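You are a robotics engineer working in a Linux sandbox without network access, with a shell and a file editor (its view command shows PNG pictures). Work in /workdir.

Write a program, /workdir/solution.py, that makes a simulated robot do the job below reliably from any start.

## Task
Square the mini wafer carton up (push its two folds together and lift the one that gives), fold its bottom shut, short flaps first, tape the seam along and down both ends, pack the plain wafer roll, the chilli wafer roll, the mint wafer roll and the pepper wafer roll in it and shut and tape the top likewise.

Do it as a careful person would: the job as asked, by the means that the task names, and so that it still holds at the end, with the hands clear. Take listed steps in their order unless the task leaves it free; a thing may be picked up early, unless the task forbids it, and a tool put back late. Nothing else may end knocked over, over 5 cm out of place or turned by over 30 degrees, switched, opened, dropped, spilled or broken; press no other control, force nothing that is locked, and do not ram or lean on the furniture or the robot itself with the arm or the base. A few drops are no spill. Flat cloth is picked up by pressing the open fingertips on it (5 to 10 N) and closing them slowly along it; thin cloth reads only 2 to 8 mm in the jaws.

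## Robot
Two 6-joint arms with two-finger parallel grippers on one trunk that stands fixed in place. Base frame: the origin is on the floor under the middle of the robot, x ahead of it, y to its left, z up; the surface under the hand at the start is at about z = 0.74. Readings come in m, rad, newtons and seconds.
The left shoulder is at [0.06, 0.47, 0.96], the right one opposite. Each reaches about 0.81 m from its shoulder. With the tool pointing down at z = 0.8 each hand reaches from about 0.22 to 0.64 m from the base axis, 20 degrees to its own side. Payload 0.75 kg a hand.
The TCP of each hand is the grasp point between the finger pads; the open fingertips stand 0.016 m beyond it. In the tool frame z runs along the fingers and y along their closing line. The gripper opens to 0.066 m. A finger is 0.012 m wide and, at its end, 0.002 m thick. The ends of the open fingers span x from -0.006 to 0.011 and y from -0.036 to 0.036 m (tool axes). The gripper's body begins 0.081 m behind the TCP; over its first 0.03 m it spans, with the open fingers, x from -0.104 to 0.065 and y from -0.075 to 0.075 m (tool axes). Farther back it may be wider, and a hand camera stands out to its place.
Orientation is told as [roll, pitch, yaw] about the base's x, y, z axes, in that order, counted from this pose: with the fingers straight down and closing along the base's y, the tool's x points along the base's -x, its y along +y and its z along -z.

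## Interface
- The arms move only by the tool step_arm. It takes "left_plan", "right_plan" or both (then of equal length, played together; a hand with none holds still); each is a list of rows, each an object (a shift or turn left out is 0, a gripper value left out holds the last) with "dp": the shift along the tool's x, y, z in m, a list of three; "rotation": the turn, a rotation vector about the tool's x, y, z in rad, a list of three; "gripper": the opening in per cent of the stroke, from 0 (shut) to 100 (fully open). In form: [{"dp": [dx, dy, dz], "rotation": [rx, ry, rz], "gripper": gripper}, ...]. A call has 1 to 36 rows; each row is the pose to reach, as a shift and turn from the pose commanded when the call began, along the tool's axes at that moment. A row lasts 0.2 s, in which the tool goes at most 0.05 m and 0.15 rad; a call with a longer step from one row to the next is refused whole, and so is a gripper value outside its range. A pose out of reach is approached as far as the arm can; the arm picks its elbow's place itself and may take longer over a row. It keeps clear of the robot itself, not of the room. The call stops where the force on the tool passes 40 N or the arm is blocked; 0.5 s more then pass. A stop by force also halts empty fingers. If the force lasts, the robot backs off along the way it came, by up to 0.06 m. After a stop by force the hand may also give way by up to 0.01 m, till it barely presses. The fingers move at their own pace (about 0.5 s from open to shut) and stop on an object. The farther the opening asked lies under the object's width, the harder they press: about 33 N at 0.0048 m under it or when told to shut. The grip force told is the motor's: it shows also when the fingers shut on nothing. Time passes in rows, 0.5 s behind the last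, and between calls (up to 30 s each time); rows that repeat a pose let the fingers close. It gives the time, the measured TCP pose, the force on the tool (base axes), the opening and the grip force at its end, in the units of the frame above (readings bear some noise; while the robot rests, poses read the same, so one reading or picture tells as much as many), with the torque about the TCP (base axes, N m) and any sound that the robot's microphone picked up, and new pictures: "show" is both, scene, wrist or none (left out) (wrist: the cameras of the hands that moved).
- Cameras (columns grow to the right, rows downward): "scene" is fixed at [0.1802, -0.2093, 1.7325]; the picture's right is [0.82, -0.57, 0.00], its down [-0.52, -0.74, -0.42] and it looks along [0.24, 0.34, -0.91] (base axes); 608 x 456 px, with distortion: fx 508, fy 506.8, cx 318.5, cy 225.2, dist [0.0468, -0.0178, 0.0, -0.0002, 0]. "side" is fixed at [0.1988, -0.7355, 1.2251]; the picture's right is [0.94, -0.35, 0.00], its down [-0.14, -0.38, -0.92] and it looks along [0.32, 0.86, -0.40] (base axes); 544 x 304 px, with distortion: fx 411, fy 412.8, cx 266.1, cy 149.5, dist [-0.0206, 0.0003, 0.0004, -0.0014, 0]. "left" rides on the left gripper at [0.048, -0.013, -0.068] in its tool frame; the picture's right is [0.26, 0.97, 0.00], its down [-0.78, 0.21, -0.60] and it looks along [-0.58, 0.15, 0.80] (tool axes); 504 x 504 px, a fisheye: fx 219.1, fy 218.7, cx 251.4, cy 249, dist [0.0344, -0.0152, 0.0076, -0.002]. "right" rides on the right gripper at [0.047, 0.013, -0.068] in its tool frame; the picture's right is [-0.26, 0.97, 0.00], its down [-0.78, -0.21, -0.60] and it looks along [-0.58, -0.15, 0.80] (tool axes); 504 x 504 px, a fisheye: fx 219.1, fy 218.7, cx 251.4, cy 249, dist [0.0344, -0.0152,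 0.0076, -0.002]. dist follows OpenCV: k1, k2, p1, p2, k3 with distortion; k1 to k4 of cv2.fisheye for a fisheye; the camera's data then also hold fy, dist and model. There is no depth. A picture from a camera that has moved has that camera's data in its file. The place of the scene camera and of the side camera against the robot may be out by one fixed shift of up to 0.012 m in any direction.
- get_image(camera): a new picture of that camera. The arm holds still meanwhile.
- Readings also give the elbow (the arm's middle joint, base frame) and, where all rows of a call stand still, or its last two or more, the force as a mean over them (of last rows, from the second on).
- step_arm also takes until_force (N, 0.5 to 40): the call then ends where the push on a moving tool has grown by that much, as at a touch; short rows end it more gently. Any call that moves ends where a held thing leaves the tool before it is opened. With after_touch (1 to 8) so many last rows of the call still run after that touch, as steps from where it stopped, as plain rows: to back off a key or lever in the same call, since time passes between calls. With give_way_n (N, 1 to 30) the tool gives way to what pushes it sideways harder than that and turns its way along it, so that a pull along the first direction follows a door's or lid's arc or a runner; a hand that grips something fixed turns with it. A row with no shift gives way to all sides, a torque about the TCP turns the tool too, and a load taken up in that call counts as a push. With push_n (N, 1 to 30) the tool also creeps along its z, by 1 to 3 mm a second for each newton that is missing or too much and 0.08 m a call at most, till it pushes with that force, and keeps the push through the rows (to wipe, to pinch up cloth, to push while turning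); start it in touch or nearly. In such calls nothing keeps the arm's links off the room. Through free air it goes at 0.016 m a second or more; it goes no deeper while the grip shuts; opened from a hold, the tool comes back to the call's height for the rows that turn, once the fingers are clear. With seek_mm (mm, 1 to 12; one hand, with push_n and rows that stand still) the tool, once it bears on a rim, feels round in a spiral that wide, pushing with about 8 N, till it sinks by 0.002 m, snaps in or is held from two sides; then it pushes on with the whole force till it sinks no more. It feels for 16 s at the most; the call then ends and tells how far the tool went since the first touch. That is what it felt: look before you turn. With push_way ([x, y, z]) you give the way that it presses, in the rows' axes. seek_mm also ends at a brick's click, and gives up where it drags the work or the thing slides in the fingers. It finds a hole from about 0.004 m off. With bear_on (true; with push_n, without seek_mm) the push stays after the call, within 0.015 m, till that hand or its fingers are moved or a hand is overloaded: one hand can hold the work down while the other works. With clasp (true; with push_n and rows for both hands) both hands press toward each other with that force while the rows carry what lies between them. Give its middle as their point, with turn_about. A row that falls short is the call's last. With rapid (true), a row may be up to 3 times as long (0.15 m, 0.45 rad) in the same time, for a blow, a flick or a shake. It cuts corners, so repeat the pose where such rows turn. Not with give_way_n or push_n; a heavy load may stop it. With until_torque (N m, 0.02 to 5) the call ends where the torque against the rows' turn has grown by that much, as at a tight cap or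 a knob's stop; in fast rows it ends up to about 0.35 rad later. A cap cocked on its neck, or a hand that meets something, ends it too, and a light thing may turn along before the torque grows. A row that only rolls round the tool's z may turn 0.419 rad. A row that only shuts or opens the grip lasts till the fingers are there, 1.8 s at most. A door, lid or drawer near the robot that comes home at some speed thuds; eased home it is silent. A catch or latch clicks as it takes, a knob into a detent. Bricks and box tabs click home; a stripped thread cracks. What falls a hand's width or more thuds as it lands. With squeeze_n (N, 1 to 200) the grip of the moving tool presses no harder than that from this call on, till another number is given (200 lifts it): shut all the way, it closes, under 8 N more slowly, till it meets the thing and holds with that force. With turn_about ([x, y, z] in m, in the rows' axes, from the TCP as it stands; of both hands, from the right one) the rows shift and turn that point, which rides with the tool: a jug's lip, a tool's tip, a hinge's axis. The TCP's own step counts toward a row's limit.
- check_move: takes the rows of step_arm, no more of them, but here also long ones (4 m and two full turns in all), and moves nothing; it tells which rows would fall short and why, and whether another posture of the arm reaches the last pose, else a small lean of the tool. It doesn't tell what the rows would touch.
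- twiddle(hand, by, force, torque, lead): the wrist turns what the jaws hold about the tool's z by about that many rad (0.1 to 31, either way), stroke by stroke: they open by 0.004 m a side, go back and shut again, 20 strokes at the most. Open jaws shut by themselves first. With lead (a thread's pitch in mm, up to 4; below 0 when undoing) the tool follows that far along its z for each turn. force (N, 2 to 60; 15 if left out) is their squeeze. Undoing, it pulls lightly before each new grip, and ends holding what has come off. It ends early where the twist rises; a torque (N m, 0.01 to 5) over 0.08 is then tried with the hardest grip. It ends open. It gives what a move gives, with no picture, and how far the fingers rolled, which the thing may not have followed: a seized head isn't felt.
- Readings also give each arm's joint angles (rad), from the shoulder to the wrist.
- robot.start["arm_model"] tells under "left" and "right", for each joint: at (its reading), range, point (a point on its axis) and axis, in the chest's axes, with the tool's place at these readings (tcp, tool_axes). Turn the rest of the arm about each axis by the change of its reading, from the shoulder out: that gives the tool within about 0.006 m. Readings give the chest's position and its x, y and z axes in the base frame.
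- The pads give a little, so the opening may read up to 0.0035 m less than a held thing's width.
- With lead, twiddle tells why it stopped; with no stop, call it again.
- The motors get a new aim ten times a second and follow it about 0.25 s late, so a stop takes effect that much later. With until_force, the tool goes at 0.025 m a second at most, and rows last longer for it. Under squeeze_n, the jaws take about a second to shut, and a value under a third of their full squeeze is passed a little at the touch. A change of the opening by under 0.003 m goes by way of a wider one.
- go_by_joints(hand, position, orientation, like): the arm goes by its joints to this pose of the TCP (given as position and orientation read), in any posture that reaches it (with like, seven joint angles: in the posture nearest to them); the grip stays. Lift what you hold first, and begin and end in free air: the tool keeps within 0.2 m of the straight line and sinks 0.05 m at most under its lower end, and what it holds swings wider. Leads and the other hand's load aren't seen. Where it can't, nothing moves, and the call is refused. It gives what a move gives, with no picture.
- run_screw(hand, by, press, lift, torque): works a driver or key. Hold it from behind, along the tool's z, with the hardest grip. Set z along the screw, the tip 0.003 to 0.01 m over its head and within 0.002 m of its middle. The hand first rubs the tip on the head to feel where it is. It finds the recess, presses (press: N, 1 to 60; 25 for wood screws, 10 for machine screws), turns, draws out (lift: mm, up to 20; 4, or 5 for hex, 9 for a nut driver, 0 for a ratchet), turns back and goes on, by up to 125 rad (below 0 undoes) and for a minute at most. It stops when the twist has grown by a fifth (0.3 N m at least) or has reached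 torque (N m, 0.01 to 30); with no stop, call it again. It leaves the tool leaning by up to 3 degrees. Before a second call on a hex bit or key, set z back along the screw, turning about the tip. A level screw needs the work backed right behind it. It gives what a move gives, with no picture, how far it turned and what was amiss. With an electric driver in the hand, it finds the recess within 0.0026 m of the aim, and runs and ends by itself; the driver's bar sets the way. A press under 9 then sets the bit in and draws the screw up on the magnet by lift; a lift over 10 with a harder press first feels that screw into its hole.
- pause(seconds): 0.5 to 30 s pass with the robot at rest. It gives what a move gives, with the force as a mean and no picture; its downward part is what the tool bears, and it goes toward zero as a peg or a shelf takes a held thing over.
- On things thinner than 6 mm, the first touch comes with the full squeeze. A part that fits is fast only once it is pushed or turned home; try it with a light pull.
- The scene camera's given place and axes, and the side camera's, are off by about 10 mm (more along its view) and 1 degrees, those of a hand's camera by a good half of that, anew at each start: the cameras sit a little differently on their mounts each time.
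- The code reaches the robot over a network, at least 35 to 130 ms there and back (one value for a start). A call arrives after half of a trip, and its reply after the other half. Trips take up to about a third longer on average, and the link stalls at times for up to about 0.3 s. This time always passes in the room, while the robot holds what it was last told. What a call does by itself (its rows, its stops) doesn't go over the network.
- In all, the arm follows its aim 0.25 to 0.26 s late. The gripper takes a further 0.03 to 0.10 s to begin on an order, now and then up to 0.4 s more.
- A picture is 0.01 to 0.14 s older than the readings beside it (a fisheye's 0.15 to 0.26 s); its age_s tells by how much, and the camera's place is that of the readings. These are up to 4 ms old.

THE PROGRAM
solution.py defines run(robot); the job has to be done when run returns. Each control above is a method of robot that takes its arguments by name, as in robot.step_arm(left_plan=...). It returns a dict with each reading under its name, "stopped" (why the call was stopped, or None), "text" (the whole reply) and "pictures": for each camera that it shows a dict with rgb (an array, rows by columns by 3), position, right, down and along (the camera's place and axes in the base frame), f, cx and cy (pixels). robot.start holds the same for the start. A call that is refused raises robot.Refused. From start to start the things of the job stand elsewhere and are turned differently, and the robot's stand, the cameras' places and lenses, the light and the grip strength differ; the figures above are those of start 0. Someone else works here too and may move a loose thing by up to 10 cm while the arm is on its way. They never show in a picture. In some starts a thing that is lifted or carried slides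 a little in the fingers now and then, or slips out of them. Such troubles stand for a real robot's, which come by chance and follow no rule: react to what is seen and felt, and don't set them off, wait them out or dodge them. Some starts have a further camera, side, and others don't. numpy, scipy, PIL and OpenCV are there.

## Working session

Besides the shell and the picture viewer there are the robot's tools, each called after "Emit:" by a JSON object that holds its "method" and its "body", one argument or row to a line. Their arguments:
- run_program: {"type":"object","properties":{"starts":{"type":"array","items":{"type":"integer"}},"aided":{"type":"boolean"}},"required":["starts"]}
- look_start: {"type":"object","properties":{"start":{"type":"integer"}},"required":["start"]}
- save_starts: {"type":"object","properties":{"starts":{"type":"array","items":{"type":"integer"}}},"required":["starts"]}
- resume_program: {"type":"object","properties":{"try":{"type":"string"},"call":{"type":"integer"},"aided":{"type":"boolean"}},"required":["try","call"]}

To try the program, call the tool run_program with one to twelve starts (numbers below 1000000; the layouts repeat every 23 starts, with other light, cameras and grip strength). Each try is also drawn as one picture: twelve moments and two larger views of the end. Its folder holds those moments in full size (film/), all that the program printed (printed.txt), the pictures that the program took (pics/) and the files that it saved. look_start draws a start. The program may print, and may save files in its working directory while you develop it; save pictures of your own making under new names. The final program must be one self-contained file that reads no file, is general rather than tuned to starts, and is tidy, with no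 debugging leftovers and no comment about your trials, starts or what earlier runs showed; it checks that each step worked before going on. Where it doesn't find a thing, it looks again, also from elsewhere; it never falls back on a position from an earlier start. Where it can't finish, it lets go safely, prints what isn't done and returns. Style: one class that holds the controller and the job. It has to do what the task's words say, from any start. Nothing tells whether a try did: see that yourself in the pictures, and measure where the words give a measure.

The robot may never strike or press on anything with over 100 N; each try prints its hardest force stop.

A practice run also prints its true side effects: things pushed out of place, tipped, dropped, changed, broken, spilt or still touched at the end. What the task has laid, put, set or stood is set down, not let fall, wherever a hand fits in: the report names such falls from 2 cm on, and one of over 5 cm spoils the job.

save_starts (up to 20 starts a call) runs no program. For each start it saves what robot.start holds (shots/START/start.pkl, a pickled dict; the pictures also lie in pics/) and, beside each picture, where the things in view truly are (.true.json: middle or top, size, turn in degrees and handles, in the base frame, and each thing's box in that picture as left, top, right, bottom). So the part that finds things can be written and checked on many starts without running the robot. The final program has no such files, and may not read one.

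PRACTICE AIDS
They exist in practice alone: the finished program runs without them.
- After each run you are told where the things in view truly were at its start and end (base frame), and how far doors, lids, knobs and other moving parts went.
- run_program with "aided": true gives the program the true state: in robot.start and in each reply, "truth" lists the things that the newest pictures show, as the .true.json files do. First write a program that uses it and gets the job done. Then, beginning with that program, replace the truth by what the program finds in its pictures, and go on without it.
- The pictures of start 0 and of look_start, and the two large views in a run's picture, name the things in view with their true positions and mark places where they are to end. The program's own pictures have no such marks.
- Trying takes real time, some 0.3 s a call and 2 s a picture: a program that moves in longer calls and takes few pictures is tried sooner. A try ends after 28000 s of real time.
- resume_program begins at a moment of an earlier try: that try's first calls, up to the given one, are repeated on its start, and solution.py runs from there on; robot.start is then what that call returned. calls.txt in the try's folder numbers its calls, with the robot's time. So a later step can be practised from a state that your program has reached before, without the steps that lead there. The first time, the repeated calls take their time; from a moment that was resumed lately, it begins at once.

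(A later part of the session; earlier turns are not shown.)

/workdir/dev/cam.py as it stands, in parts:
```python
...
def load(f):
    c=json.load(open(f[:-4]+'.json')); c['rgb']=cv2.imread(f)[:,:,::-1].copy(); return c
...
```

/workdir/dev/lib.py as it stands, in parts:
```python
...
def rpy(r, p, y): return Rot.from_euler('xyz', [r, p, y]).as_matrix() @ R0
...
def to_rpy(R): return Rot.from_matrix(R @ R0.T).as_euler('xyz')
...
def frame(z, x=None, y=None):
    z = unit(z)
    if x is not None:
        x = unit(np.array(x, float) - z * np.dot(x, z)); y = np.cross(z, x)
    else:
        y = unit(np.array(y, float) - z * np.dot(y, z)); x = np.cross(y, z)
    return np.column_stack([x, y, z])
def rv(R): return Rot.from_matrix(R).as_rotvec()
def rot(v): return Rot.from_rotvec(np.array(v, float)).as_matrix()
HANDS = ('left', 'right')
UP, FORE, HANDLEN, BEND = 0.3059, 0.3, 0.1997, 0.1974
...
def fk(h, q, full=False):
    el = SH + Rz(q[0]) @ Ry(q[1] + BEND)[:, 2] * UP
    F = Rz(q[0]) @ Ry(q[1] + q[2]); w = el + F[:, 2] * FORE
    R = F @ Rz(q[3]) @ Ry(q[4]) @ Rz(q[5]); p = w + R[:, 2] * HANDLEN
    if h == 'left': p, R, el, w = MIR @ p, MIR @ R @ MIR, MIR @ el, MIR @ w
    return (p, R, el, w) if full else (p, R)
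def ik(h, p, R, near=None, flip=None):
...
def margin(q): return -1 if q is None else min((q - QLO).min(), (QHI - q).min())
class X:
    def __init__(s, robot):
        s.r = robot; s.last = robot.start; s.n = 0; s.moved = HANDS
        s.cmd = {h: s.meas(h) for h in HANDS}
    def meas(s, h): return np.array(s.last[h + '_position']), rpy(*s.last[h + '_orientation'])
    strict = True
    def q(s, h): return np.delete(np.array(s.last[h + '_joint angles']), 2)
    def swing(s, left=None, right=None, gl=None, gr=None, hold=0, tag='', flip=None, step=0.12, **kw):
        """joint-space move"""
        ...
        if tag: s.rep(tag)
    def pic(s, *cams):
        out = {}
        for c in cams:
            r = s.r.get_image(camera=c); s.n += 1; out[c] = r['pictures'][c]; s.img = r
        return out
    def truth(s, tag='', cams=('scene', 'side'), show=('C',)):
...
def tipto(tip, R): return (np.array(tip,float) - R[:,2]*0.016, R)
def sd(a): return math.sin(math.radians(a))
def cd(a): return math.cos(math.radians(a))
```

```bash
cd /workdir; python3 - <<'E'
s=open('dev/lib.py').read()
a=s.index("class X:"); b=s.index("    def pic(s")
new='''def jac(h, q):
    p, R = fk(h, q); J = np.zeros((6, 6))
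    for j in range(6):
        d = np.zeros(6); d[j] = 1e-5; p2, R2 = fk(h, q + d); J[:3, j] = (p2 - p) / 1e-5; J[3:, j] = rv(R2 @ R.T) / 1e-5
    return J
def lag(q, way):
    g = UP * math.sin(q[1] + BEND) + 0.6 * FORE * math.sin(q[1] + q[2]) + 0.01
    up = np.array([3.2, 1.2 - 14 * g, 3.4, 3, 3.5, 3.3]); dn = np.array([-2.9, -15 - 82 * g, -13.6, -3, -3.7, -3.3])
    return ((up + dn) / 2 + way * (up - dn) / 2) / 1000
class X:
    strict = True
    def __init__(s, robot):
        s.r = robot; s.last = robot.start; s.n = 0; s.moved = HANDS
        s.raw = {h: s.meas(h) for h in HANDS}; s.cmd = dict(s.raw)
        s.qd = {h: s.q(h) for h in HANDS}; s.way = {h: np.zeros(6) for h in HANDS}
    def save(s): return {k: getattr(s, k) for k in ('raw', 'cmd', 'qd', 'way')}
    def mark(s, name): pickle.dump((s.n, s.save()), open(f'mark_{name}.pkl', 'wb')); print('MARK', name, s.n)
    def meas(s, h): return np.array(s.last[h + '_position']), rpy(*s.last[h + '_orientation'])
    def q(s, h): return np.delete(np.array(s.last[h + '_joint angles']), 2)
    def sync(s, h):
        s.raw[h] = s.meas(h); s.cmd[h] = s.meas(h); s.qd[h] = s.q(h)
    def rep(s, tag='', hands=None):
        L = s.last; o = f"#{s.n} {tag}" + (f" STOP={L['stopped'][:90]}" if L['stopped'] else '')
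        for h in hands or s.moved:
            p, R = s.meas(h); cp, cR = s.cmd[h]
            f = lambda v, k: ','.join(f'{a:.{k}f}' for a in v)
            o += f" |{h[0]} {f(p*1000,0)} e={f((p-cp)*1000,0)} eR={f(np.degrees(rv(R@cR.T)),0)} F={f(L.get(h+'_mean force', L[h+'_wrist_force']),0)} g={L[h+'_finger_gap']*1000:.1f}/{L[h+'_finger_force']:.0f}"
        extra = [l for l in L['text'].split('\\n') if l and not l.startswith(('left_', 'right_', 'chest', 'time', 'left joints', 'right joints', 'stops so far', 'stopped'))]
        if extra: o += '\\n   T: ' + ' | '.join(extra)[:400]
        print(o)
    def log(s, tag):
        L = s.last
        with open('log.jsonl', 'a') as f:
            f.write(json.dumps({'n': s.n, 'tag': tag, 't': L['time'], 'stop': L['stopped'], **{h: {'q': s.q(h).tolist(), 'qd': s.qd[h].tolist(), 'way': s.way[h].tolist(), 'raw': [s.raw[h][0].tolist(), s.raw[h][1].tolist()], 'F': L[h + '_wrist_force'], 'M': L[h + '_moment'], 'g': L[h + '_finger_gap'], 'gf': L[h + '_finger_force']} for h in HANDS}}) + '\\n')
    def path(s, paths, tag='', **kw):
        n = max(len(v) for v in paths.values()); s.moved = list(paths); rows = []
        st = {h: (s.raw[h], s.cmd[h], s.qd[h], s.way[h], None) for h in paths}
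        for k in range(n):
            nx = {}; m = 1
            for h, P in paths.items():
                e = P[min(k, len(P) - 1)]; q0 = st[h][2]; q = ik(h, e[0], e[1], q0)
                if margin(q) < 0 or np.abs(q - q0).max() > 0.7:
                    raise RuntimeError(f'reach {tag} {h} row {k}/{n} p={e[0]} q={q} from {q0}')
                way = np.clip(st[h][3] + (q - q0) / 0.002, -1, 1); raw = fk(h, q + lag(q, way))
                nx[h] = (raw, (np.array(e[0]), e[1]), q, way, e[2] if len(e) > 2 else None)
                m = max(m, math.ceil(np.linalg.norm(raw[0] - st[h][0][0]) / 0.049), math.ceil(np.linalg.norm(rv(raw[1] @ st[h][0][1].T)) / 0.147))
            sub = {h: s.line(st[h][0], nx[h][0], m) for h in paths}
            for j in range(m): rows.append({h: (sub[h][j],) + nx[h][1:] for h in paths})
            st = nx
        for a in range(0, len(rows), 36):
            args = {}; chunk = rows[a:a + 36]
            for h in paths:
                p0, Ra = s.raw[h]; out = []
                for r in chunk:
                    (p, R), g = r[h][0], r[h][4]
                    row = {'dp': [float(v) for v in Ra.T @ (p - p0)], 'rotation': [float(v) for v in rv(Ra.T @ R)]}
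                    if g is not None: row['gripper'] = float(g)
                    out.append(row)
                args[h + '_plan'] = out; s.raw[h], s.cmd[h], s.qd[h], s.way[h] = chunk[-1][h][:4]
            s.last = s.r.step_arm(**args, **kw); s.n += 1
            if s.last['stopped']:
                s.log(tag); s.rep(tag)
                for h in paths: s.sync(h)
                return s.last
        s.log(tag)
        if tag: s.rep(tag)
        return s.last
    def line(s, a, b, n):
        w = rv(b[1] @ a[1].T)
        return [(a[0] + (b[0] - a[0]) * k / n, rot(w * k / n) @ a[1]) for k in range(1, n + 1)]
    def go(s, left=None, right=None, v=0.03, w=0.1, gl=None, gr=None, hold=0, tag='', **kw):
        T = {}
        for h, t, g in (('left', left, gl), ('right', right, gr)):
            if t is None and g is None: continue
            if t is None: t = (None, None)
            if isinstance(t, tuple): t = [t]
            cur = s.cmd[h]; L = []
            for e in t:
                cur = (cur[0] if e[0] is None else np.array(e[0], float), cur[1] if e[1] is None else e[1]); L.append(cur)
            T[h] = L
        m = max(len(L) for L in T.values()); P = {h: [] for h in T}; cur = {h: s.cmd[h] for h in T}
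        for k in range(m):
            nx = {h: L[min(k, len(L) - 1)] for h, L in T.items()}
            n = max(max(1, math.ceil(np.linalg.norm(nx[h][0] - cur[h][0]) / v - 1e-6), math.ceil(np.linalg.norm(rv(nx[h][1] @ cur[h][1].T)) / w)) for h in T)
            for h in T: P[h] += s.line(cur[h], nx[h], n)
            cur = nx
        for h, g in (('left', gl), ('right', gr)):
            if h in P: P[h] = [(p, R, g) for p, R in P[h] + [P[h][-1]] * hold]
        return s.path(P, tag=tag, **kw)
    def by(s, left=None, right=None, **kw):
        return s.go(left=None if left is None else (s.cmd['left'][0] + left, None), right=None if right is None else (s.cmd['right'][0] + right, None), **kw)
    def swing(s, left=None, right=None, gl=None, gr=None, hold=0, tag='', flip=None, **kw):
        Q = {}
        for h, t in (('left', left), ('right', right)):
            if t is None: continue
            b = ik(h, t[0], t[1], flip=flip)
            if margin(b) < 0: raise RuntimeError(f'reach {tag} {h} {b}')
            Q[h] = (s.qd[h], b)
        n = 2
        while True:
            P = {h: [fk(h, a + (b - a) * k / n) for k in range(n + 1)] for h, (a, b) in Q.items()}
            if all(np.linalg.norm(u[0] - v[0]) < 0.045 and np.linalg.norm(rv(u[1].T @ v[1])) < 0.14 for L in P.values() for u, v in zip(L, L[1:])) and max(np.abs(a - b).max() for a, b in Q.values()) / n < 0.25: break
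            n += 1
        G = {'left': gl, 'right': gr}
        return s.path({h: [(p, R, G[h]) for p, R in L[1:] + [L[-1]] * hold] for h, L in P.items()}, tag=tag, **kw)
    def joints(s, h, p, R, tag='', flip=None):
        q = ik(h, p, R, flip=flip); way = np.sign(q - s.q(h)); raw = fk(h, q + lag(q, way))
        s.last = s.r.go_by_joints(hand=h, position=[float(v) for v in raw[0]], orientation=[float(v) for v in to_rpy(raw[1])], like=[float(v) for v in np.insert(q, 2, 0)])
        s.cmd[h] = (np.array(p, float), R); s.raw[h] = raw; s.qd[h] = q; s.way[h] = way; s.n += 1; s.moved = [h]
        if tag: s.rep(tag)
'''
s=s[:a]+new+s[b:]
s+='''
Z = np.array([0, 0, 1.0]); EX = np.array([1.0, 0, 0]); EY = np.array([0, 1.0, 0])
def resume(x, blob):
    import base64
    n, st = pickle.loads(base64.b64decode(blob)); x.n = n
    for k, v in st.items(): setattr(x, k, v)
'''
open('dev/lib.py','w').write(s)
E
cat > dev/mk.sh <<'E'
#!/bin/bash
# mk.sh exp.py [mark.pkl]
cd /workdir; cat dev/lib.py $1 > solution.py
if [ -n "$2" ]; then echo "BLOB='$(base64 -w0 $2)'" >> solution.py; python3 -c "import pickle;print('resume at call',pickle.load(open('$2','rb'))[0])"; fi
python3 -m py_compile solution.py; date
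E
cat > dev/e1.py <<'E'
def tool(t): return frame([0,sd(t),-cd(t)], x=[-1,0,0])
def cup(xc,yh,th,g,t,inw=0.0,down=0.0):
    Py=yh-0.145*cd(th); Pz=0.7436+0.145*sd(th); a=max(th,90-t)
    Lz=Pz+0.0036-g*sd(t); Ly=Py-(0.0036+(0.0036-g*sd(t))*cd(a))/sd(a)
    return tipto([xc,Ly+g/2*cd(t)+inw,Lz+g/2*sd(t)-down],tool(t))
def run(robot):
    x = X(robot)
    RL=tool(-22); RR=tool(30); xc=0.362
    x.joints('left',[xc,0.2,0.9],RL); x.joints('right',[xc,-0.25,0.9],RR)
    x.go(left=tipto([xc,0.172,0.76],RL), right=tipto([xc,-0.250,0.77],RR), gl=0, gr=8, hold=1, tag='above')
    x.go(left=tipto([xc,0.172,0.738],RL), right=tipto([xc,-0.2335,0.748],RR), v=0.005, hold=1, tag='down')
    x.pic('right')
    x.go(left=tipto([xc,0.142,0.744],RL), right=tipto([xc,-0.222,0.751],RR), v=0.005, hold=1, tag='in')
    x.truth(cams=('side',)); x.pic('right')
    for k in range(3):
        x.by(right=[0,0.002,0.008], v=0.004, hold=1, tag='lift'); T=x.truth(cams=('side',))
    x.mark('a')
E
dev/mk.sh dev/e1.py
```

```text
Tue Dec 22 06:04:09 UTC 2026
```

Emit:
{"method": "run_program", "body": {
  "starts": [15],
  "aided": true
}}

```text
start 15: the program ran to its end; ended at 15 s after 14 calls; force stops 0; side effects: mixed case is still touched; picture: runs/012_start15/film.png
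truly, at the start (base frame, m): mini wafer carton middle [0.365, 0.032, 0.742], turned -90.0 degrees; plain wafer roll middle [0.25, 0.27, 0.765], turned -88.0 degrees; mini wafer carton inside top [0.33, 0.032, 0.816], turned -90.0 degrees; chilli wafer roll middle [0.336, 0.262, 0.765], turned -93.0 degrees; mint wafer roll middle [0.422, 0.27, 0.765], turned -89.0 degrees; pepper wafer roll middle [0.508, 0.262, 0.765], turned -92.0 degrees; mini wafer carton front bottom flap middle [0.287, 0.032, 0.742], turned to 0.0 degrees (shut 90.0, open 0.0); mini wafer carton back bottom flap middle [0.287, -0.112, 0.751], turned to 0.0 degrees (shut 90.0, open 0.0); mini wafer carton left bottom flap middle [0.291, 0.08, 0.748], turned to 0.0 degrees (shut 90.0, open 0.0); mini wafer carton back wall middle [0.365, -0.112, 0.751], turned to 178.0 degrees (shut 90.0, open 0.0); mini wafer carton left wall middle [0.365, 0.08, 0.748], turned to 2.0 degrees (shut 90.0, open 0.0); mini wafer carton front top flap middle [0.443, 0.032, 0.742], turned to 0.0 degrees (shut 90.0, open 0.0); mini wafer carton back top flap middle [0.443, -0.112, 0.751], turned to 0.0 degrees (shut 90.0, open 0.0); mini wafer carton left top flap middle [0.439, 0.08, 0.748], turned to 0.0 degrees (shut 90.0, open 0.0)
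truly, at the end (base frame, m): mini wafer carton middle [0.365, 0.017, 0.742], turned -90.0 degrees; plain wafer roll middle [0.25, 0.27, 0.765], turned -88.0 degrees; mini wafer carton inside top [0.33, 0.017, 0.816], turned -90.0 degrees; chilli wafer roll middle [0.336, 0.262, 0.765], turned -93.0 degrees; mint wafer roll middle [0.422, 0.27, 0.765], turned -89.0 degrees; pepper wafer roll middle [0.508, 0.262, 0.765], turned -92.0 degrees; mini wafer carton left wall middle [0.364, 0.065, 0.748], turned to 2.0 degrees (shut 90.0, open 0.0); mini wafer carton right bottom flap middle [0.292, -0.176, 0.744], turned to -0.0 degrees (shut 90.0, open 0.0); mini wafer carton back wall middle [0.365, -0.128, 0.751], turned to 178.0 degrees (shut 90.0, open 0.0); mini wafer carton left bottom flap middle [0.291, 0.065, 0.748], turned to 0.0 degrees (shut 90.0, open 0.0); mini wafer carton left top flap middle [0.438, 0.065, 0.748], turned to 0.0 degrees (shut 90.0, open 0.0); mini wafer carton back top flap middle [0.443, -0.127, 0.751], turned to 0.0 degrees (shut 90.0, open 0.0); mini wafer carton back bottom flap middle [0.288, -0.128, 0.751], turned to 0.0 degrees (shut 90.0, open 0.0); mini wafer carton front bottom flap middle [0.287, 0.017, 0.742], turned to 0.0 degrees (shut 90.0, open 0.0); mini wafer carton front top flap middle [0.442, 0.018, 0.742], turned to 0.0 degrees (shut 90.0, open 0.0); red tape gun middle [0.385, -0.375, 0.769], turned 10.0 degrees
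truly, parts that move: mini wafer carton front bottom flap turns from 90 (shut) to 0 (open) degrees: 0 at the start, 0 to 0 on the way, 0 at the end; mini wafer carton back bottom flap turns from 90 (shut) to 0 (open) degrees: 0 at the start, 0 to 0 on the way, 0 at the end; mini wafer carton left bottom flap turns from 90 (shut) to 0 (open) degrees: 0 at the start, 0 to 0 on the way, 0 at the end; mini wafer carton back wall turns from 90 (shut) to 0 (open) degrees: 178 at the start, 178 to 178 on the way, 178 at the end; mini wafer carton left wall turns from 90 (shut) to 0 (open) degrees: 2 at the start, 2 to 2 on the way, 2 at the end; mini wafer carton front top flap turns from 90 (shut) to 0 (open) degrees: 0 at the start, 0 to 0 on the way, 0 at the end; mini wafer carton back top flap turns from 90 (shut) to 0 (open) degrees: 0 at the start, 0 to 0 on the way, 0 at the end; mini wafer carton left top flap turns from 90 (shut) to 0 (open) degrees: 0 at the start, 0 to 0 on the way, 0 at the end
#3 above |l 361,177,776 e=-1,-1,1 eR=0,-0,-0 F=-3,2,1 g=0.0/17 |r 362,-258,783 e=0,-1,-1 eR=-0,-0,-0 F=1,-0,1 g=4.5/0
#4 down |l 362,176,757 e=0,-1,5 eR=-0,-0,-1 F=-5,6,10 g=0.0/17 |r 364,-238,767 e=2,4,5 eR=0,-0,-0 F=-7,-0,12 g=4.5/0
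#6 in |l 362,147,758 e=0,-1,-0 eR=-0,-0,-0 F=-4,3,2 g=0.0/17 |r 366,-229,768 e=4,1,4 eR=-0,-0,-0 F=-2,-2,0 g=4.5/0
#7  walls r/b/l 2/178/2 bottom f/b/l/r 0/0/0/-0 top f/b/l/r ?/0/0/? | C [0.365, 0.018, 0.742] yaw -90.0 tilt 0
#9 lift |r 366,-227,775 e=4,1,2 eR=0,-1,0 F=1,0,-2 g=4.5/0
#10  walls r/b/l 2/178/2 bottom f/b/l/r 0/0/0/-0 top f/b/l/r ?/0/0/? | C [0.365, 0.018, 0.742] yaw -90.0 tilt 0
#11 lift |r 365,-225,782 e=3,1,1 eR=0,-0,0 F=1,-0,-2 g=4.5/0
#12  walls r/b/l 2/178/2 bottom f/b/l/r 0/0/0/-0 top f/b/l/r ?/0/0/? | C [0.365, 0.018, 0.742] yaw -90.0 tilt 0
#13 lift |r 364,-223,789 e=2,1,1 eR=0,-0,0 F=1,-0,-3 g=4.5/0
#14  walls r/b/l 2/178/2 bottom f/b/l/r 0/0/0/-0 top f/b/l/r 0/0/0/? | C [0.365, 0.017, 0.742] yaw -90.0 tilt 0
MARK a 14
```

```bash
cd /workdir && ls && ls dev runs && cat dev/lib.py && cat dev/mk.sh
```

```text
__pycache__
dev
pics
runs
shots
solution.py
start0
tmp
dev:
an1.py
an2.py
cam.py
e1.py
lib.py
m.py
mk.sh

runs:
003_start7
004_start15
005_start15
006_start15
007_start15
008_start15
009_start15
010_start15
010_start8
011_start12
011_start9
012_start15
import math, time, json, pickle, os
import numpy as np, cv2
from scipy.spatial.transform import Rotation as Rot, Slerp
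np.set_printoptions(precision=4, suppress=True, linewidth=160)
R0 = np.diag([-1.0, 1.0, -1.0])
def rpy(r, p, y): return Rot.from_euler('xyz', [r, p, y]).as_matrix() @ R0
def rpyd(r, p, y): return rpy(*np.radians([r, p, y]))
def to_rpy(R): return Rot.from_matrix(R @ R0.T).as_euler('xyz')
def unit(v): v = np.array(v, float); return v / np.linalg.norm(v)
def frame(z, x=None, y=None):
    z = unit(z)
    if x is not None:
        x = unit(np.array(x, float) - z * np.dot(x, z)); y = np.cross(z, x)
    else:
        y = unit(np.array(y, float) - z * np.dot(y, z)); x = np.cross(y, z)
    return np.column_stack([x, y, z])
def rv(R): return Rot.from_matrix(R).as_rotvec()
def rot(v): return Rot.from_rotvec(np.array(v, float)).as_matrix()
HANDS = ('left', 'right')

UP, FORE, HANDLEN, BEND = 0.3059, 0.3, 0.1997, 0.1974
QLO = np.array([-3.054, -1.815, 0.035, -3.054, -1.832, -3.054]); QHI = np.array([3.054, 1.221, 3.106, 3.054, 2.199, 3.054])
SH = np.array([0.06, -0.47, 0.96]); MIR = np.diag([1.0, -1.0, 1.0])
def Rz(a): c, s = math.cos(a), math.sin(a); return np.array([[c, -s, 0], [s, c, 0], [0, 0, 1.0]])
def Ry(a): c, s = math.cos(a), math.sin(a); return np.array([[c, 0, s], [0, 1.0, 0], [-s, 0, c]])
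def Rx(a): c, s = math.cos(a), math.sin(a); return np.array([[1.0, 0, 0], [0, c, -s], [0, s, c]])
def fk(h, q, full=False):
    el = SH + Rz(q[0]) @ Ry(q[1] + BEND)[:, 2] * UP
    F = Rz(q[0]) @ Ry(q[1] + q[2]); w = el + F[:, 2] * FORE
    R = F @ Rz(q[3]) @ Ry(q[4]) @ Rz(q[5]); p = w + R[:, 2] * HANDLEN
    if h == 'left': p, R, el, w = MIR @ p, MIR @ R @ MIR, MIR @ el, MIR @ w
    return (p, R, el, w) if full else (p, R)
def ik(h, p, R, near=None, flip=None):
    p = np.array(p, float)
    if h == 'left': p, R = MIR @ p, MIR @ R @ MIR
    w = p - R[:, 2] * HANDLEN - SH; d = np.linalg.norm(w)
    c = (d * d - UP * UP - FORE * FORE) / (2 * UP * FORE)
    if c > 1: return None
    e = math.acos(c); q0 = math.atan2(w[1], w[0])
    a = math.atan2(math.hypot(w[0], w[1]), w[2]) - math.atan2(FORE * math.sin(e), UP + FORE * c)
    W = (Rz(q0) @ Ry(a + e)).T @ R
    q4 = math.acos(np.clip(W[2, 2], -1, 1)); q3 = math.atan2(W[1, 2], W[0, 2]); q5 = math.atan2(W[2, 1], -W[2, 0])
    wrap = lambda v: (v + math.pi) % (2 * math.pi) - math.pi
    S = [np.array([q0, a - BEND, e + BEND, q3, q4, q5]), np.array([q0, a - BEND, e + BEND, wrap(q3 + math.pi), -q4, wrap(q5 + math.pi)])]
    if near is None: return S[1 if flip else 0]
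    for q in S: q[3:] = near[3:] + wrap(q[3:] - near[3:])
    return min(S, key=lambda q: np.abs(q - near).sum())
def margin(q): return -1 if q is None else min((q - QLO).min(), (QHI - q).min())
def jac(h, q):
    p, R = fk(h, q); J = np.zeros((6, 6))
    for j in range(6):
        d = np.zeros(6); d[j] = 1e-5; p2, R2 = fk(h, q + d); J[:3, j] = (p2 - p) / 1e-5; J[3:, j] = rv(R2 @ R.T) / 1e-5
    return J
def lag(q, way):
    g = UP * math.sin(q[1] + BEND) + 0.6 * FORE * math.sin(q[1] + q[2]) + 0.01
    up = np.array([3.2, 1.2 - 14 * g, 3.4, 3, 3.5, 3.3]); dn = np.array([-2.9, -15 - 82 * g, -13.6, -3, -3.7, -3.3])
    return ((up + dn) / 2 + way * (up - dn) / 2) / 1000
class X:
    strict = True
    def __init__(s, robot):
        s.r = robot; s.last = robot.start; s.n = 0; s.moved = HANDS
        s.raw = {h: s.meas(h) for h in HANDS}; s.cmd = dict(s.raw)
        s.qd = {h: s.q(h) for h in HANDS}; s.way = {h: np.zeros(6) for h in HANDS}
    def save(s): return {k: getattr(s, k) for k in ('raw', 'cmd', 'qd', 'way')}
    def mark(s, name): pickle.dump((s.n, s.save()), open(f'mark_{name}.pkl', 'wb')); print('MARK', name, s.n)
    def meas(s, h): return np.array(s.last[h + '_position']), rpy(*s.last[h + '_orientation'])
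    def q(s, h): return np.delete(np.array(s.last[h + '_joint angles']), 2)
    def sync(s, h):
        s.raw[h] = s.meas(h); s.cmd[h] = s.meas(h); s.qd[h] = s.q(h)
    def rep(s, tag='', hands=None):
        L = s.last; o = f"#{s.n} {tag}" + (f" STOP={L['stopped'][:90]}" if L['stopped'] else '')
        for h in hands or s.moved:
            p, R = s.meas(h); cp, cR = s.cmd[h]
            f = lambda v, k: ','.join(f'{a:.{k}f}' for a in v)
            o += f" |{h[0]} {f(p*1000,0)} e={f((p-cp)*1000,0)} eR={f(np.degrees(rv(R@cR.T)),0)} F={f(L.get(h+'_mean force', L[h+'_wrist_force']),0)} g={L[h+'_finger_gap']*1000:.1f}/{L[h+'_finger_force']:.0f}"
        extra = [l for l in L['text'].split('\n') if l and not l.startswith(('left_', 'right_', 'chest', 'time', 'left joints', 'right joints', 'stops so far', 'stopped'))]
        if extra: o += '\n   T: ' + ' | '.join(extra)[:400]
        print(o)
    def log(s, tag):
        L = s.last
        with open('log.jsonl', 'a') as f:
            f.write(json.dumps({'n': s.n, 'tag': tag, 't': L['time'], 'stop': L['stopped'], **{h: {'q': s.q(h).tolist(), 'qd': s.qd[h].tolist(), 'way': s.way[h].tolist(), 'raw': [s.raw[h][0].tolist(), s.raw[h][1].tolist()], 'F': L[h + '_wrist_force'], 'M': L[h + '_moment'], 'g': L[h + '_finger_gap'], 'gf': L[h + '_finger_force']} for h in HANDS}}) + '\n')
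    def path(s, paths, tag='', **kw):
        n = max(len(v) for v in paths.values()); s.moved = list(paths); rows = []
        st = {h: (s.raw[h], s.cmd[h], s.qd[h], s.way[h], None) for h in paths}
        for k in range(n):
            nx = {}; m = 1
            for h, P in paths.items():
                e = P[min(k, len(P) - 1)]; q0 = st[h][2]; q = ik(h, e[0], e[1], q0)
                if margin(q) < 0 or np.abs(q - q0).max() > 0.7:
                    raise RuntimeError(f'reach {tag} {h} row {k}/{n} p={e[0]} q={q} from {q0}')
                way = np.clip(st[h][3] + (q - q0) / 0.002, -1, 1); raw = fk(h, q + lag(q, way))
                nx[h] = (raw, (np.array(e[0]), e[1]), q, way, e[2] if len(e) > 2 else None)
                m = max(m, math.ceil(np.linalg.norm(raw[0] - st[h][0][0]) / 0.049), math.ceil(np.linalg.norm(rv(raw[1] @ st[h][0][1].T)) / 0.147))
            sub = {h: s.line(st[h][0], nx[h][0], m) for h in paths}
            for j in range(m): rows.append({h: (sub[h][j],) + nx[h][1:] for h in paths})
            st = nx
        for a in range(0, len(rows), 36):
            args = {}; chunk = rows[a:a + 36]
            for h in paths:
                p0, Ra = s.raw[h]; out = []
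                for r in chunk:
                    (p, R), g = r[h][0], r[h][4]
                    row = {'dp': [float(v) for v in Ra.T @ (p - p0)], 'rotation': [float(v) for v in rv(Ra.T @ R)]}
                    if g is not None: row['gripper'] = float(g)
                    out.append(row)
                args[h + '_plan'] = out; s.raw[h], s.cmd[h], s.qd[h], s.way[h] = chunk[-1][h][:4]
            s.last = s.r.step_arm(**args, **kw); s.n += 1
            if s.last['stopped']:
                s.log(tag); s.rep(tag)
                for h in paths: s.sync(h)
                return s.last
        s.log(tag)
        if tag: s.rep(tag)
        return s.last
    def line(s, a, b, n):
        w = rv(b[1] @ a[1].T)
        return [(a[0] + (b[0] - a[0]) * k / n, rot(w * k / n) @ a[1]) for k in range(1, n + 1)]
    def go(s, left=None, right=None, v=0.03, w=0.1, gl=None, gr=None, hold=0, tag='', **kw):
        T = {}
        for h, t, g in (('left', left, gl), ('right', right, gr)):
            if t is None and g is None: continue
            if t is None: t = (None, None)
            if isinstance(t, tuple): t = [t]
            cur = s.cmd[h]; L = []
            for e in t:
                cur = (cur[0] if e[0] is None else np.array(e[0], float), cur[1] if e[1] is None else e[1]); L.append(cur)
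            T[h] = L
        m = max(len(L) for L in T.values()); P = {h: [] for h in T}; cur = {h: s.cmd[h] for h in T}
        for k in range(m):
            nx = {h: L[min(k, len(L) - 1)] for h, L in T.items()}
            n = max(max(1, math.ceil(np.linalg.norm(nx[h][0] - cur[h][0]) / v - 1e-6), math.ceil(np.linalg.norm(rv(nx[h][1] @ cur[h][1].T)) / w)) for h in T)
            for h in T: P[h] += s.line(cur[h], nx[h], n)
            cur = nx
        for h, g in (('left', gl), ('right', gr)):
            if h in P: P[h] = [(p, R, g) for p, R in P[h] + [P[h][-1]] * hold]
        return s.path(P, tag=tag, **kw)
    def by(s, left=None, right=None, **kw):
        return s.go(left=None if left is None else (s.cmd['left'][0] + left, None), right=None if right is None else (s.cmd['right'][0] + right, None), **kw)
    def swing(s, left=None, right=None, gl=None, gr=None, hold=0, tag='', flip=None, **kw):
        Q = {}
        for h, t in (('left', left), ('right', right)):
            if t is None: continue
            b = ik(h, t[0], t[1], flip=flip)
            if margin(b) < 0: raise RuntimeError(f'reach {tag} {h} {b}')
            Q[h] = (s.qd[h], b)
        n = 2
        while True:
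            P = {h: [fk(h, a + (b - a) * k / n) for k in range(n + 1)] for h, (a, b) in Q.items()}
            if all(np.linalg.norm(u[0] - v[0]) < 0.045 and np.linalg.norm(rv(u[1].T @ v[1])) < 0.14 for L in P.values() for u, v in zip(L, L[1:])) and max(np.abs(a - b).max() for a, b in Q.values()) / n < 0.25: break
            n += 1
        G = {'left': gl, 'right': gr}
        return s.path({h: [(p, R, G[h]) for p, R in L[1:] + [L[-1]] * hold] for h, L in P.items()}, tag=tag, **kw)
    def joints(s, h, p, R, tag='', flip=None):
        q = ik(h, p, R, flip=flip); way = np.sign(q - s.q(h)); raw = fk(h, q + lag(q, way))
        s.last = s.r.go_by_joints(hand=h, position=[float(v) for v in raw[0]], orientation=[float(v) for v in to_rpy(raw[1])], like=[float(v) for v in np.insert(q, 2, 0)])
        s.cmd[h] = (np.array(p, float), R); s.raw[h] = raw; s.qd[h] = q; s.way[h] = way; s.n += 1; s.moved = [h]
        if tag: s.rep(tag)
    def pic(s, *cams):
        out = {}
        for c in cams:
            r = s.r.get_image(camera=c); s.n += 1; out[c] = r['pictures'][c]; s.img = r
        return out
    def truth(s, tag='', cams=('scene', 'side'), show=('C',)):
        T = {}
        for c in cams:
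            r = s.r.get_image(camera=c); s.n += 1
            L = r.get('truth', []); L = L['things'] if isinstance(L, dict) else L
            for t in L: T[t['name'].replace('mini wafer carton', 'C')] = t
        s.T = T
        a = lambda n: f"{T[n]['now']:g}" if n in T else '?'
        o = f"#{s.n} {tag} walls r/b/l " + '/'.join(a(f'C {w} wall') for w in ('right', 'back', 'left'))
        for e in ('bottom', 'top'): o += f" {e} f/b/l/r " + '/'.join(a(f'C {w} {e} flap') for w in ('front', 'back', 'left', 'right'))
        for n in show:
            if n in T: t = T[n]; o += f" | {n} {t.get('centre', t.get('top'))} yaw {t.get('yaw')} tilt {t.get('tilt')}"
        print(o)
        with open('truth.jsonl', 'a') as f: f.write(json.dumps({'n': s.n, 'tag': tag, 'T': T}) + '\n')
        return T

def tipto(tip, R): return (np.array(tip,float) - R[:,2]*0.016, R)
def sd(a): return math.sin(math.radians(a))
def cd(a): return math.cos(math.radians(a))

Z = np.array([0, 0, 1.0]); EX = np.array([1.0, 0, 0]); EY = np.array([0, 1.0, 0])
def resume(x, blob):
    import base64
    n, st = pickle.loads(base64.b64decode(blob)); x.n = n
    for k, v in st.items(): setattr(x, k, v)
#!/bin/bash
# mk.sh exp.py [mark.pkl]
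cd /workdir; cat dev/lib.py $1 > solution.py
if [ -n "$2" ]; then echo "BLOB='$(base64 -w0 $2)'" >> solution.py; python3 -c "import pickle;print('resume at call',pickle.load(open('$2','rb'))[0])"; fi
python3 -m py_compile solution.py; date
```

```bash
cd /workdir && cat dev/e1.py && cat dev/cam.py dev/m.py && cat shots/15/pics/000_scene.true.json 2>/dev/null | head -150
```

```text
def tool(t): return frame([0,sd(t),-cd(t)], x=[-1,0,0])
def cup(xc,yh,th,g,t,inw=0.0,down=0.0):
    Py=yh-0.145*cd(th); Pz=0.7436+0.145*sd(th); a=max(th,90-t)
    Lz=Pz+0.0036-g*sd(t); Ly=Py-(0.0036+(0.0036-g*sd(t))*cd(a))/sd(a)
    return tipto([xc,Ly+g/2*cd(t)+inw,Lz+g/2*sd(t)-down],tool(t))
def run(robot):
    x = X(robot)
    RL=tool(-22); RR=tool(30); xc=0.362
    x.joints('left',[xc,0.2,0.9],RL); x.joints('right',[xc,-0.25,0.9],RR)
    x.go(left=tipto([xc,0.172,0.76],RL), right=tipto([xc,-0.250,0.77],RR), gl=0, gr=8, hold=1, tag='above')
    x.go(left=tipto([xc,0.172,0.738],RL), right=tipto([xc,-0.2335,0.748],RR), v=0.005, hold=1, tag='down')
    x.pic('right')
    x.go(left=tipto([xc,0.142,0.744],RL), right=tipto([xc,-0.222,0.751],RR), v=0.005, hold=1, tag='in')
    x.truth(cams=('side',)); x.pic('right')
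    for k in range(3):
        x.by(right=[0,0.002,0.008], v=0.004, hold=1, tag='lift'); T=x.truth(cams=('side',))
    x.mark('a')
import json,cv2,numpy as np
def load(f):
    c=json.load(open(f[:-4]+'.json')); c['rgb']=cv2.imread(f)[:,:,::-1].copy(); return c
def proj(c,P):
    P=np.asarray(P,float); d=P-np.array(c['position']); X=d@np.array(c['right']);Y=d@np.array(c['down']);Z=d@np.array(c['along']); k=c['dist']
    if c['model']=='fisheye':
        r=np.hypot(X,Y)+1e-12; t=np.arctan2(r,Z); t2=t*t; td=t*(1+t2*(k[0]+t2*(k[1]+t2*(k[2]+t2*k[3])))); td=np.where(t>1.5,9,td); x=X/r*td;y=Y/r*td
    else:
        x=X/Z;y=Y/Z;r2=x*x+y*y; g=1+r2*(k[0]+r2*(k[1]+r2*k[4])); x,y=x*g+2*k[2]*x*y+k[3]*(r2+2*x*x),y*g+k[2]*(r2+2*y*y)+2*k[3]*x*y
    return np.stack([c['f']*x+c['cx'],c['fy']*y+c['cy']],-1)
def ray(c,u,v):
    p=np.array([[[(u-c['cx'])/c['f'],(v-c['cy'])/c['fy']]]],float)
    if c['model']=='fisheye':
        x,y=p[0,0]; td=np.hypot(x,y)+1e-12; t=td;k=c['dist']
        for _ in range(20): t2=t*t; t=td/(1+t2*(k[0]+t2*(k[1]+t2*(k[2]+t2*k[3]))))
        d=np.array([x/td*np.sin(t),y/td*np.sin(t),np.cos(t)])
    else:
        q=cv2.undistortPoints(p,np.eye(3),np.array(c['dist'],float))[0,0]; d=np.array([q[0],q[1],1]); d/=np.linalg.norm(d)
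    return np.column_stack([c['right'],c['down'],c['along']])@d
def hit(c,u,v,z):
    d=ray(c,u,v); o=np.array(c['position']); return o+d*(z-o[2])/d[2]
def rect(c,o,eu,ev,w,h,res):
    U,V=np.meshgrid(np.arange(w),np.arange(h)); P=np.array(o)+U[...,None]*res*np.array(eu)+V[...,None]*res*np.array(ev)
    uv=proj(c,P).astype(np.float32); return cv2.remap(c['rgb'],uv[...,0],uv[...,1],cv2.INTER_CUBIC)
def top(c,x0,x1,y0,y1,z,res,grid=0.02):
    im=rect(c,[x1,y1,z],[0,-1,0],[-1,0,0],int((y1-y0)/res),int((x1-x0)/res),res)[:,:,::-1].copy()
    if grid:
        for x in np.arange(np.ceil(x0/grid)*grid,x1,grid):
            r=min(im.shape[0]-1,int((x1-x)/res)); im[r,::4]=(255,255,0); cv2.putText(im,f'{x:.2f}',(2,r-2),0,0.35,(0,255,255),1)
        for y in np.arange(np.ceil(y0/grid)*grid,y1,grid):
            r=min(im.shape[1]-1,int((y1-y)/res)); im[::4,r]=(255,255,0); cv2.putText(im,f'{y:.2f}',(r+1,10),0,0.35,(0,255,255),1)
    return im
#!/usr/bin/env python3
"""m.py out cols scale file[:x0,y0,x1,y1] ..."""
import sys,cv2,numpy as np,os
out,cols,sc=sys.argv[1],int(sys.argv[2]),float(sys.argv[3]); ims=[]
for a in sys.argv[4:]:
    f,_,c=a.partition(':'); im=cv2.imread(f)
    if c: x0,y0,x1,y1=map(int,c.split(',')); im=im[y0:y1,x0:x1]
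    im=cv2.resize(im,None,fx=sc,fy=sc,interpolation=cv2.INTER_CUBIC if sc>1 else cv2.INTER_AREA)
    cv2.putText(im,os.path.basename(f)[:-4],(4,16),0,0.5,(0,255,255),1); ims.append(im)
h=max(i.shape[0] for i in ims);w=max(i.shape[1] for i in ims); rows=(len(ims)+cols-1)//cols
M=np.zeros((rows*h,cols*w,3),np.uint8)
for k,i in enumerate(ims): M[(k//cols)*h:(k//cols)*h+i.shape[0],(k%cols)*w:(k%cols)*w+i.shape[1]]=i
cv2.imwrite(out,M)
{"time_s": 0.0, "things": [{"name": "mini wafer carton", "centre": [0.365, 0.032, 0.742], "size": [0.24, 0.081, 0.004], "yaw": -90.0, "tilt": 0, "foot_top_z": [0.74, 0.743]}, {"name": "plain wafer roll", "centre": [0.25, 0.27, 0.765], "size": [0.102, 0.052, 0.05], "yaw": -88.0, "tilt": 0, "foot_top_z": [0.74, 0.79], "box": [194, 296, 257, 334]}, {"name": "mini wafer carton inside", "top": [0.33, 0.032, 0.816], "size": [0.228, 0.133], "yaw": -90.0}, {"name": "chilli wafer roll", "centre": [0.336, 0.262, 0.765], "size": [0.102, 0.052, 0.05], "yaw": -93.0, "tilt": 0, "foot_top_z": [0.74, 0.79], "box": [199, 249, 261, 280]}, {"name": "mint wafer roll", "centre": [0.422, 0.27, 0.765], "size": [0.102, 0.052, 0.05], "yaw": -89.0, "tilt": 0, "foot_top_z": [0.74, 0.79], "box": [196, 203, 255, 234]}, {"name": "pepper wafer roll", "centre": [0.508, 0.262, 0.765], "size": [0.102, 0.052, 0.05], "yaw": -92.0, "tilt": 0, "foot_top_z": [0.74, 0.79], "box": [201, 160, 259, 189]}, {"name": "mini wafer carton front bottom flap", "centre": [0.287, 0.032, 0.742], "handles": [[0.259, 0.071, 0.742]], "moves": "turns", "axis": [0.0, 1.0, 0.0], "pivot": [0.324, 0.032, 0.742], "now": 0.0, "shut_open": [90.0, 0.0], "box": [298, 267, 437, 314]}, {"name": "mini wafer carton back bottom flap", "centre": [0.287, -0.112, 0.751], "handles": [[0.259, -0.151, 0.751]], "moves": "turns",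 "axis": [0.0, -1.0, 0.0], "pivot": [0.324, -0.112, 0.751], "now": 0.0, "shut_open": [90.0, 0.0], "box": [381, 258, 525, 308]}, {"name": "mini wafer carton left bottom flap", "centre": [0.291, 0.08, 0.748], "handles": [[0.263, 0.057, 0.749]], "moves": "turns", "axis": [0.0, -1.0, 0.03], "pivot": [0.328, 0.08, 0.748], "now": 0.0, "shut_open": [90.0, 0.0], "box": [297, 263, 381, 311]}, {"name": "mini wafer carton back wall", "centre": [0.365, -0.112, 0.751], "moves": "turns", "axis": [-1.0, 0.0, 0.0], "pivot": [0.365, -0.232, 0.749], "now": 178.0, "shut_open": [90.0, 0.0], "box": [374, 214, 519, 267]}, {"name": "mini wafer carton left wall", "centre": [0.365, 0.08, 0.748], "moves": "turns", "axis": [-1.0, 0.0, 0.0], "pivot": [0.365, 0.008, 0.749], "now": 2.0, "shut_open": [90.0, 0.0], "box": [293, 224, 379, 269]}, {"name": "mini wafer carton front top flap", "centre": [0.443, 0.032, 0.742], "handles": [[0.471, 0.032, 0.742]], "moves": "turns", "axis": [0.0, -1.0, 0.0], "pivot": [0.406, 0.032, 0.742], "now": 0.0, "shut_open": [90.0, 0.0], "box": [293, 188, 376, 224]}, {"name": "mini wafer carton back top flap", "centre": [0.443, -0.112, 0.751], "handles": [[0.471, -0.112, 0.751]], "moves": "turns", "axis": [0.0, 1.0, 0.0], "pivot": [0.406, -0.112, 0.751], "now": 0.0, "shut_open": [90.0, 0.0], "box": [375, 182, 508, 222]}, {"name": "mini wafer carton left top flap", "centre": [0.439, 0.08, 0.748], "handles": [[0.467, 0.08, 0.748]], "moves": "turns", "axis": [0.0, 1.0, -0.03], "pivot": [0.402, 0.08, 0.748], "now": 0.0, "shut_open": [90.0, 0.0], "box": [293, 187, 373, 229]}]}
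```

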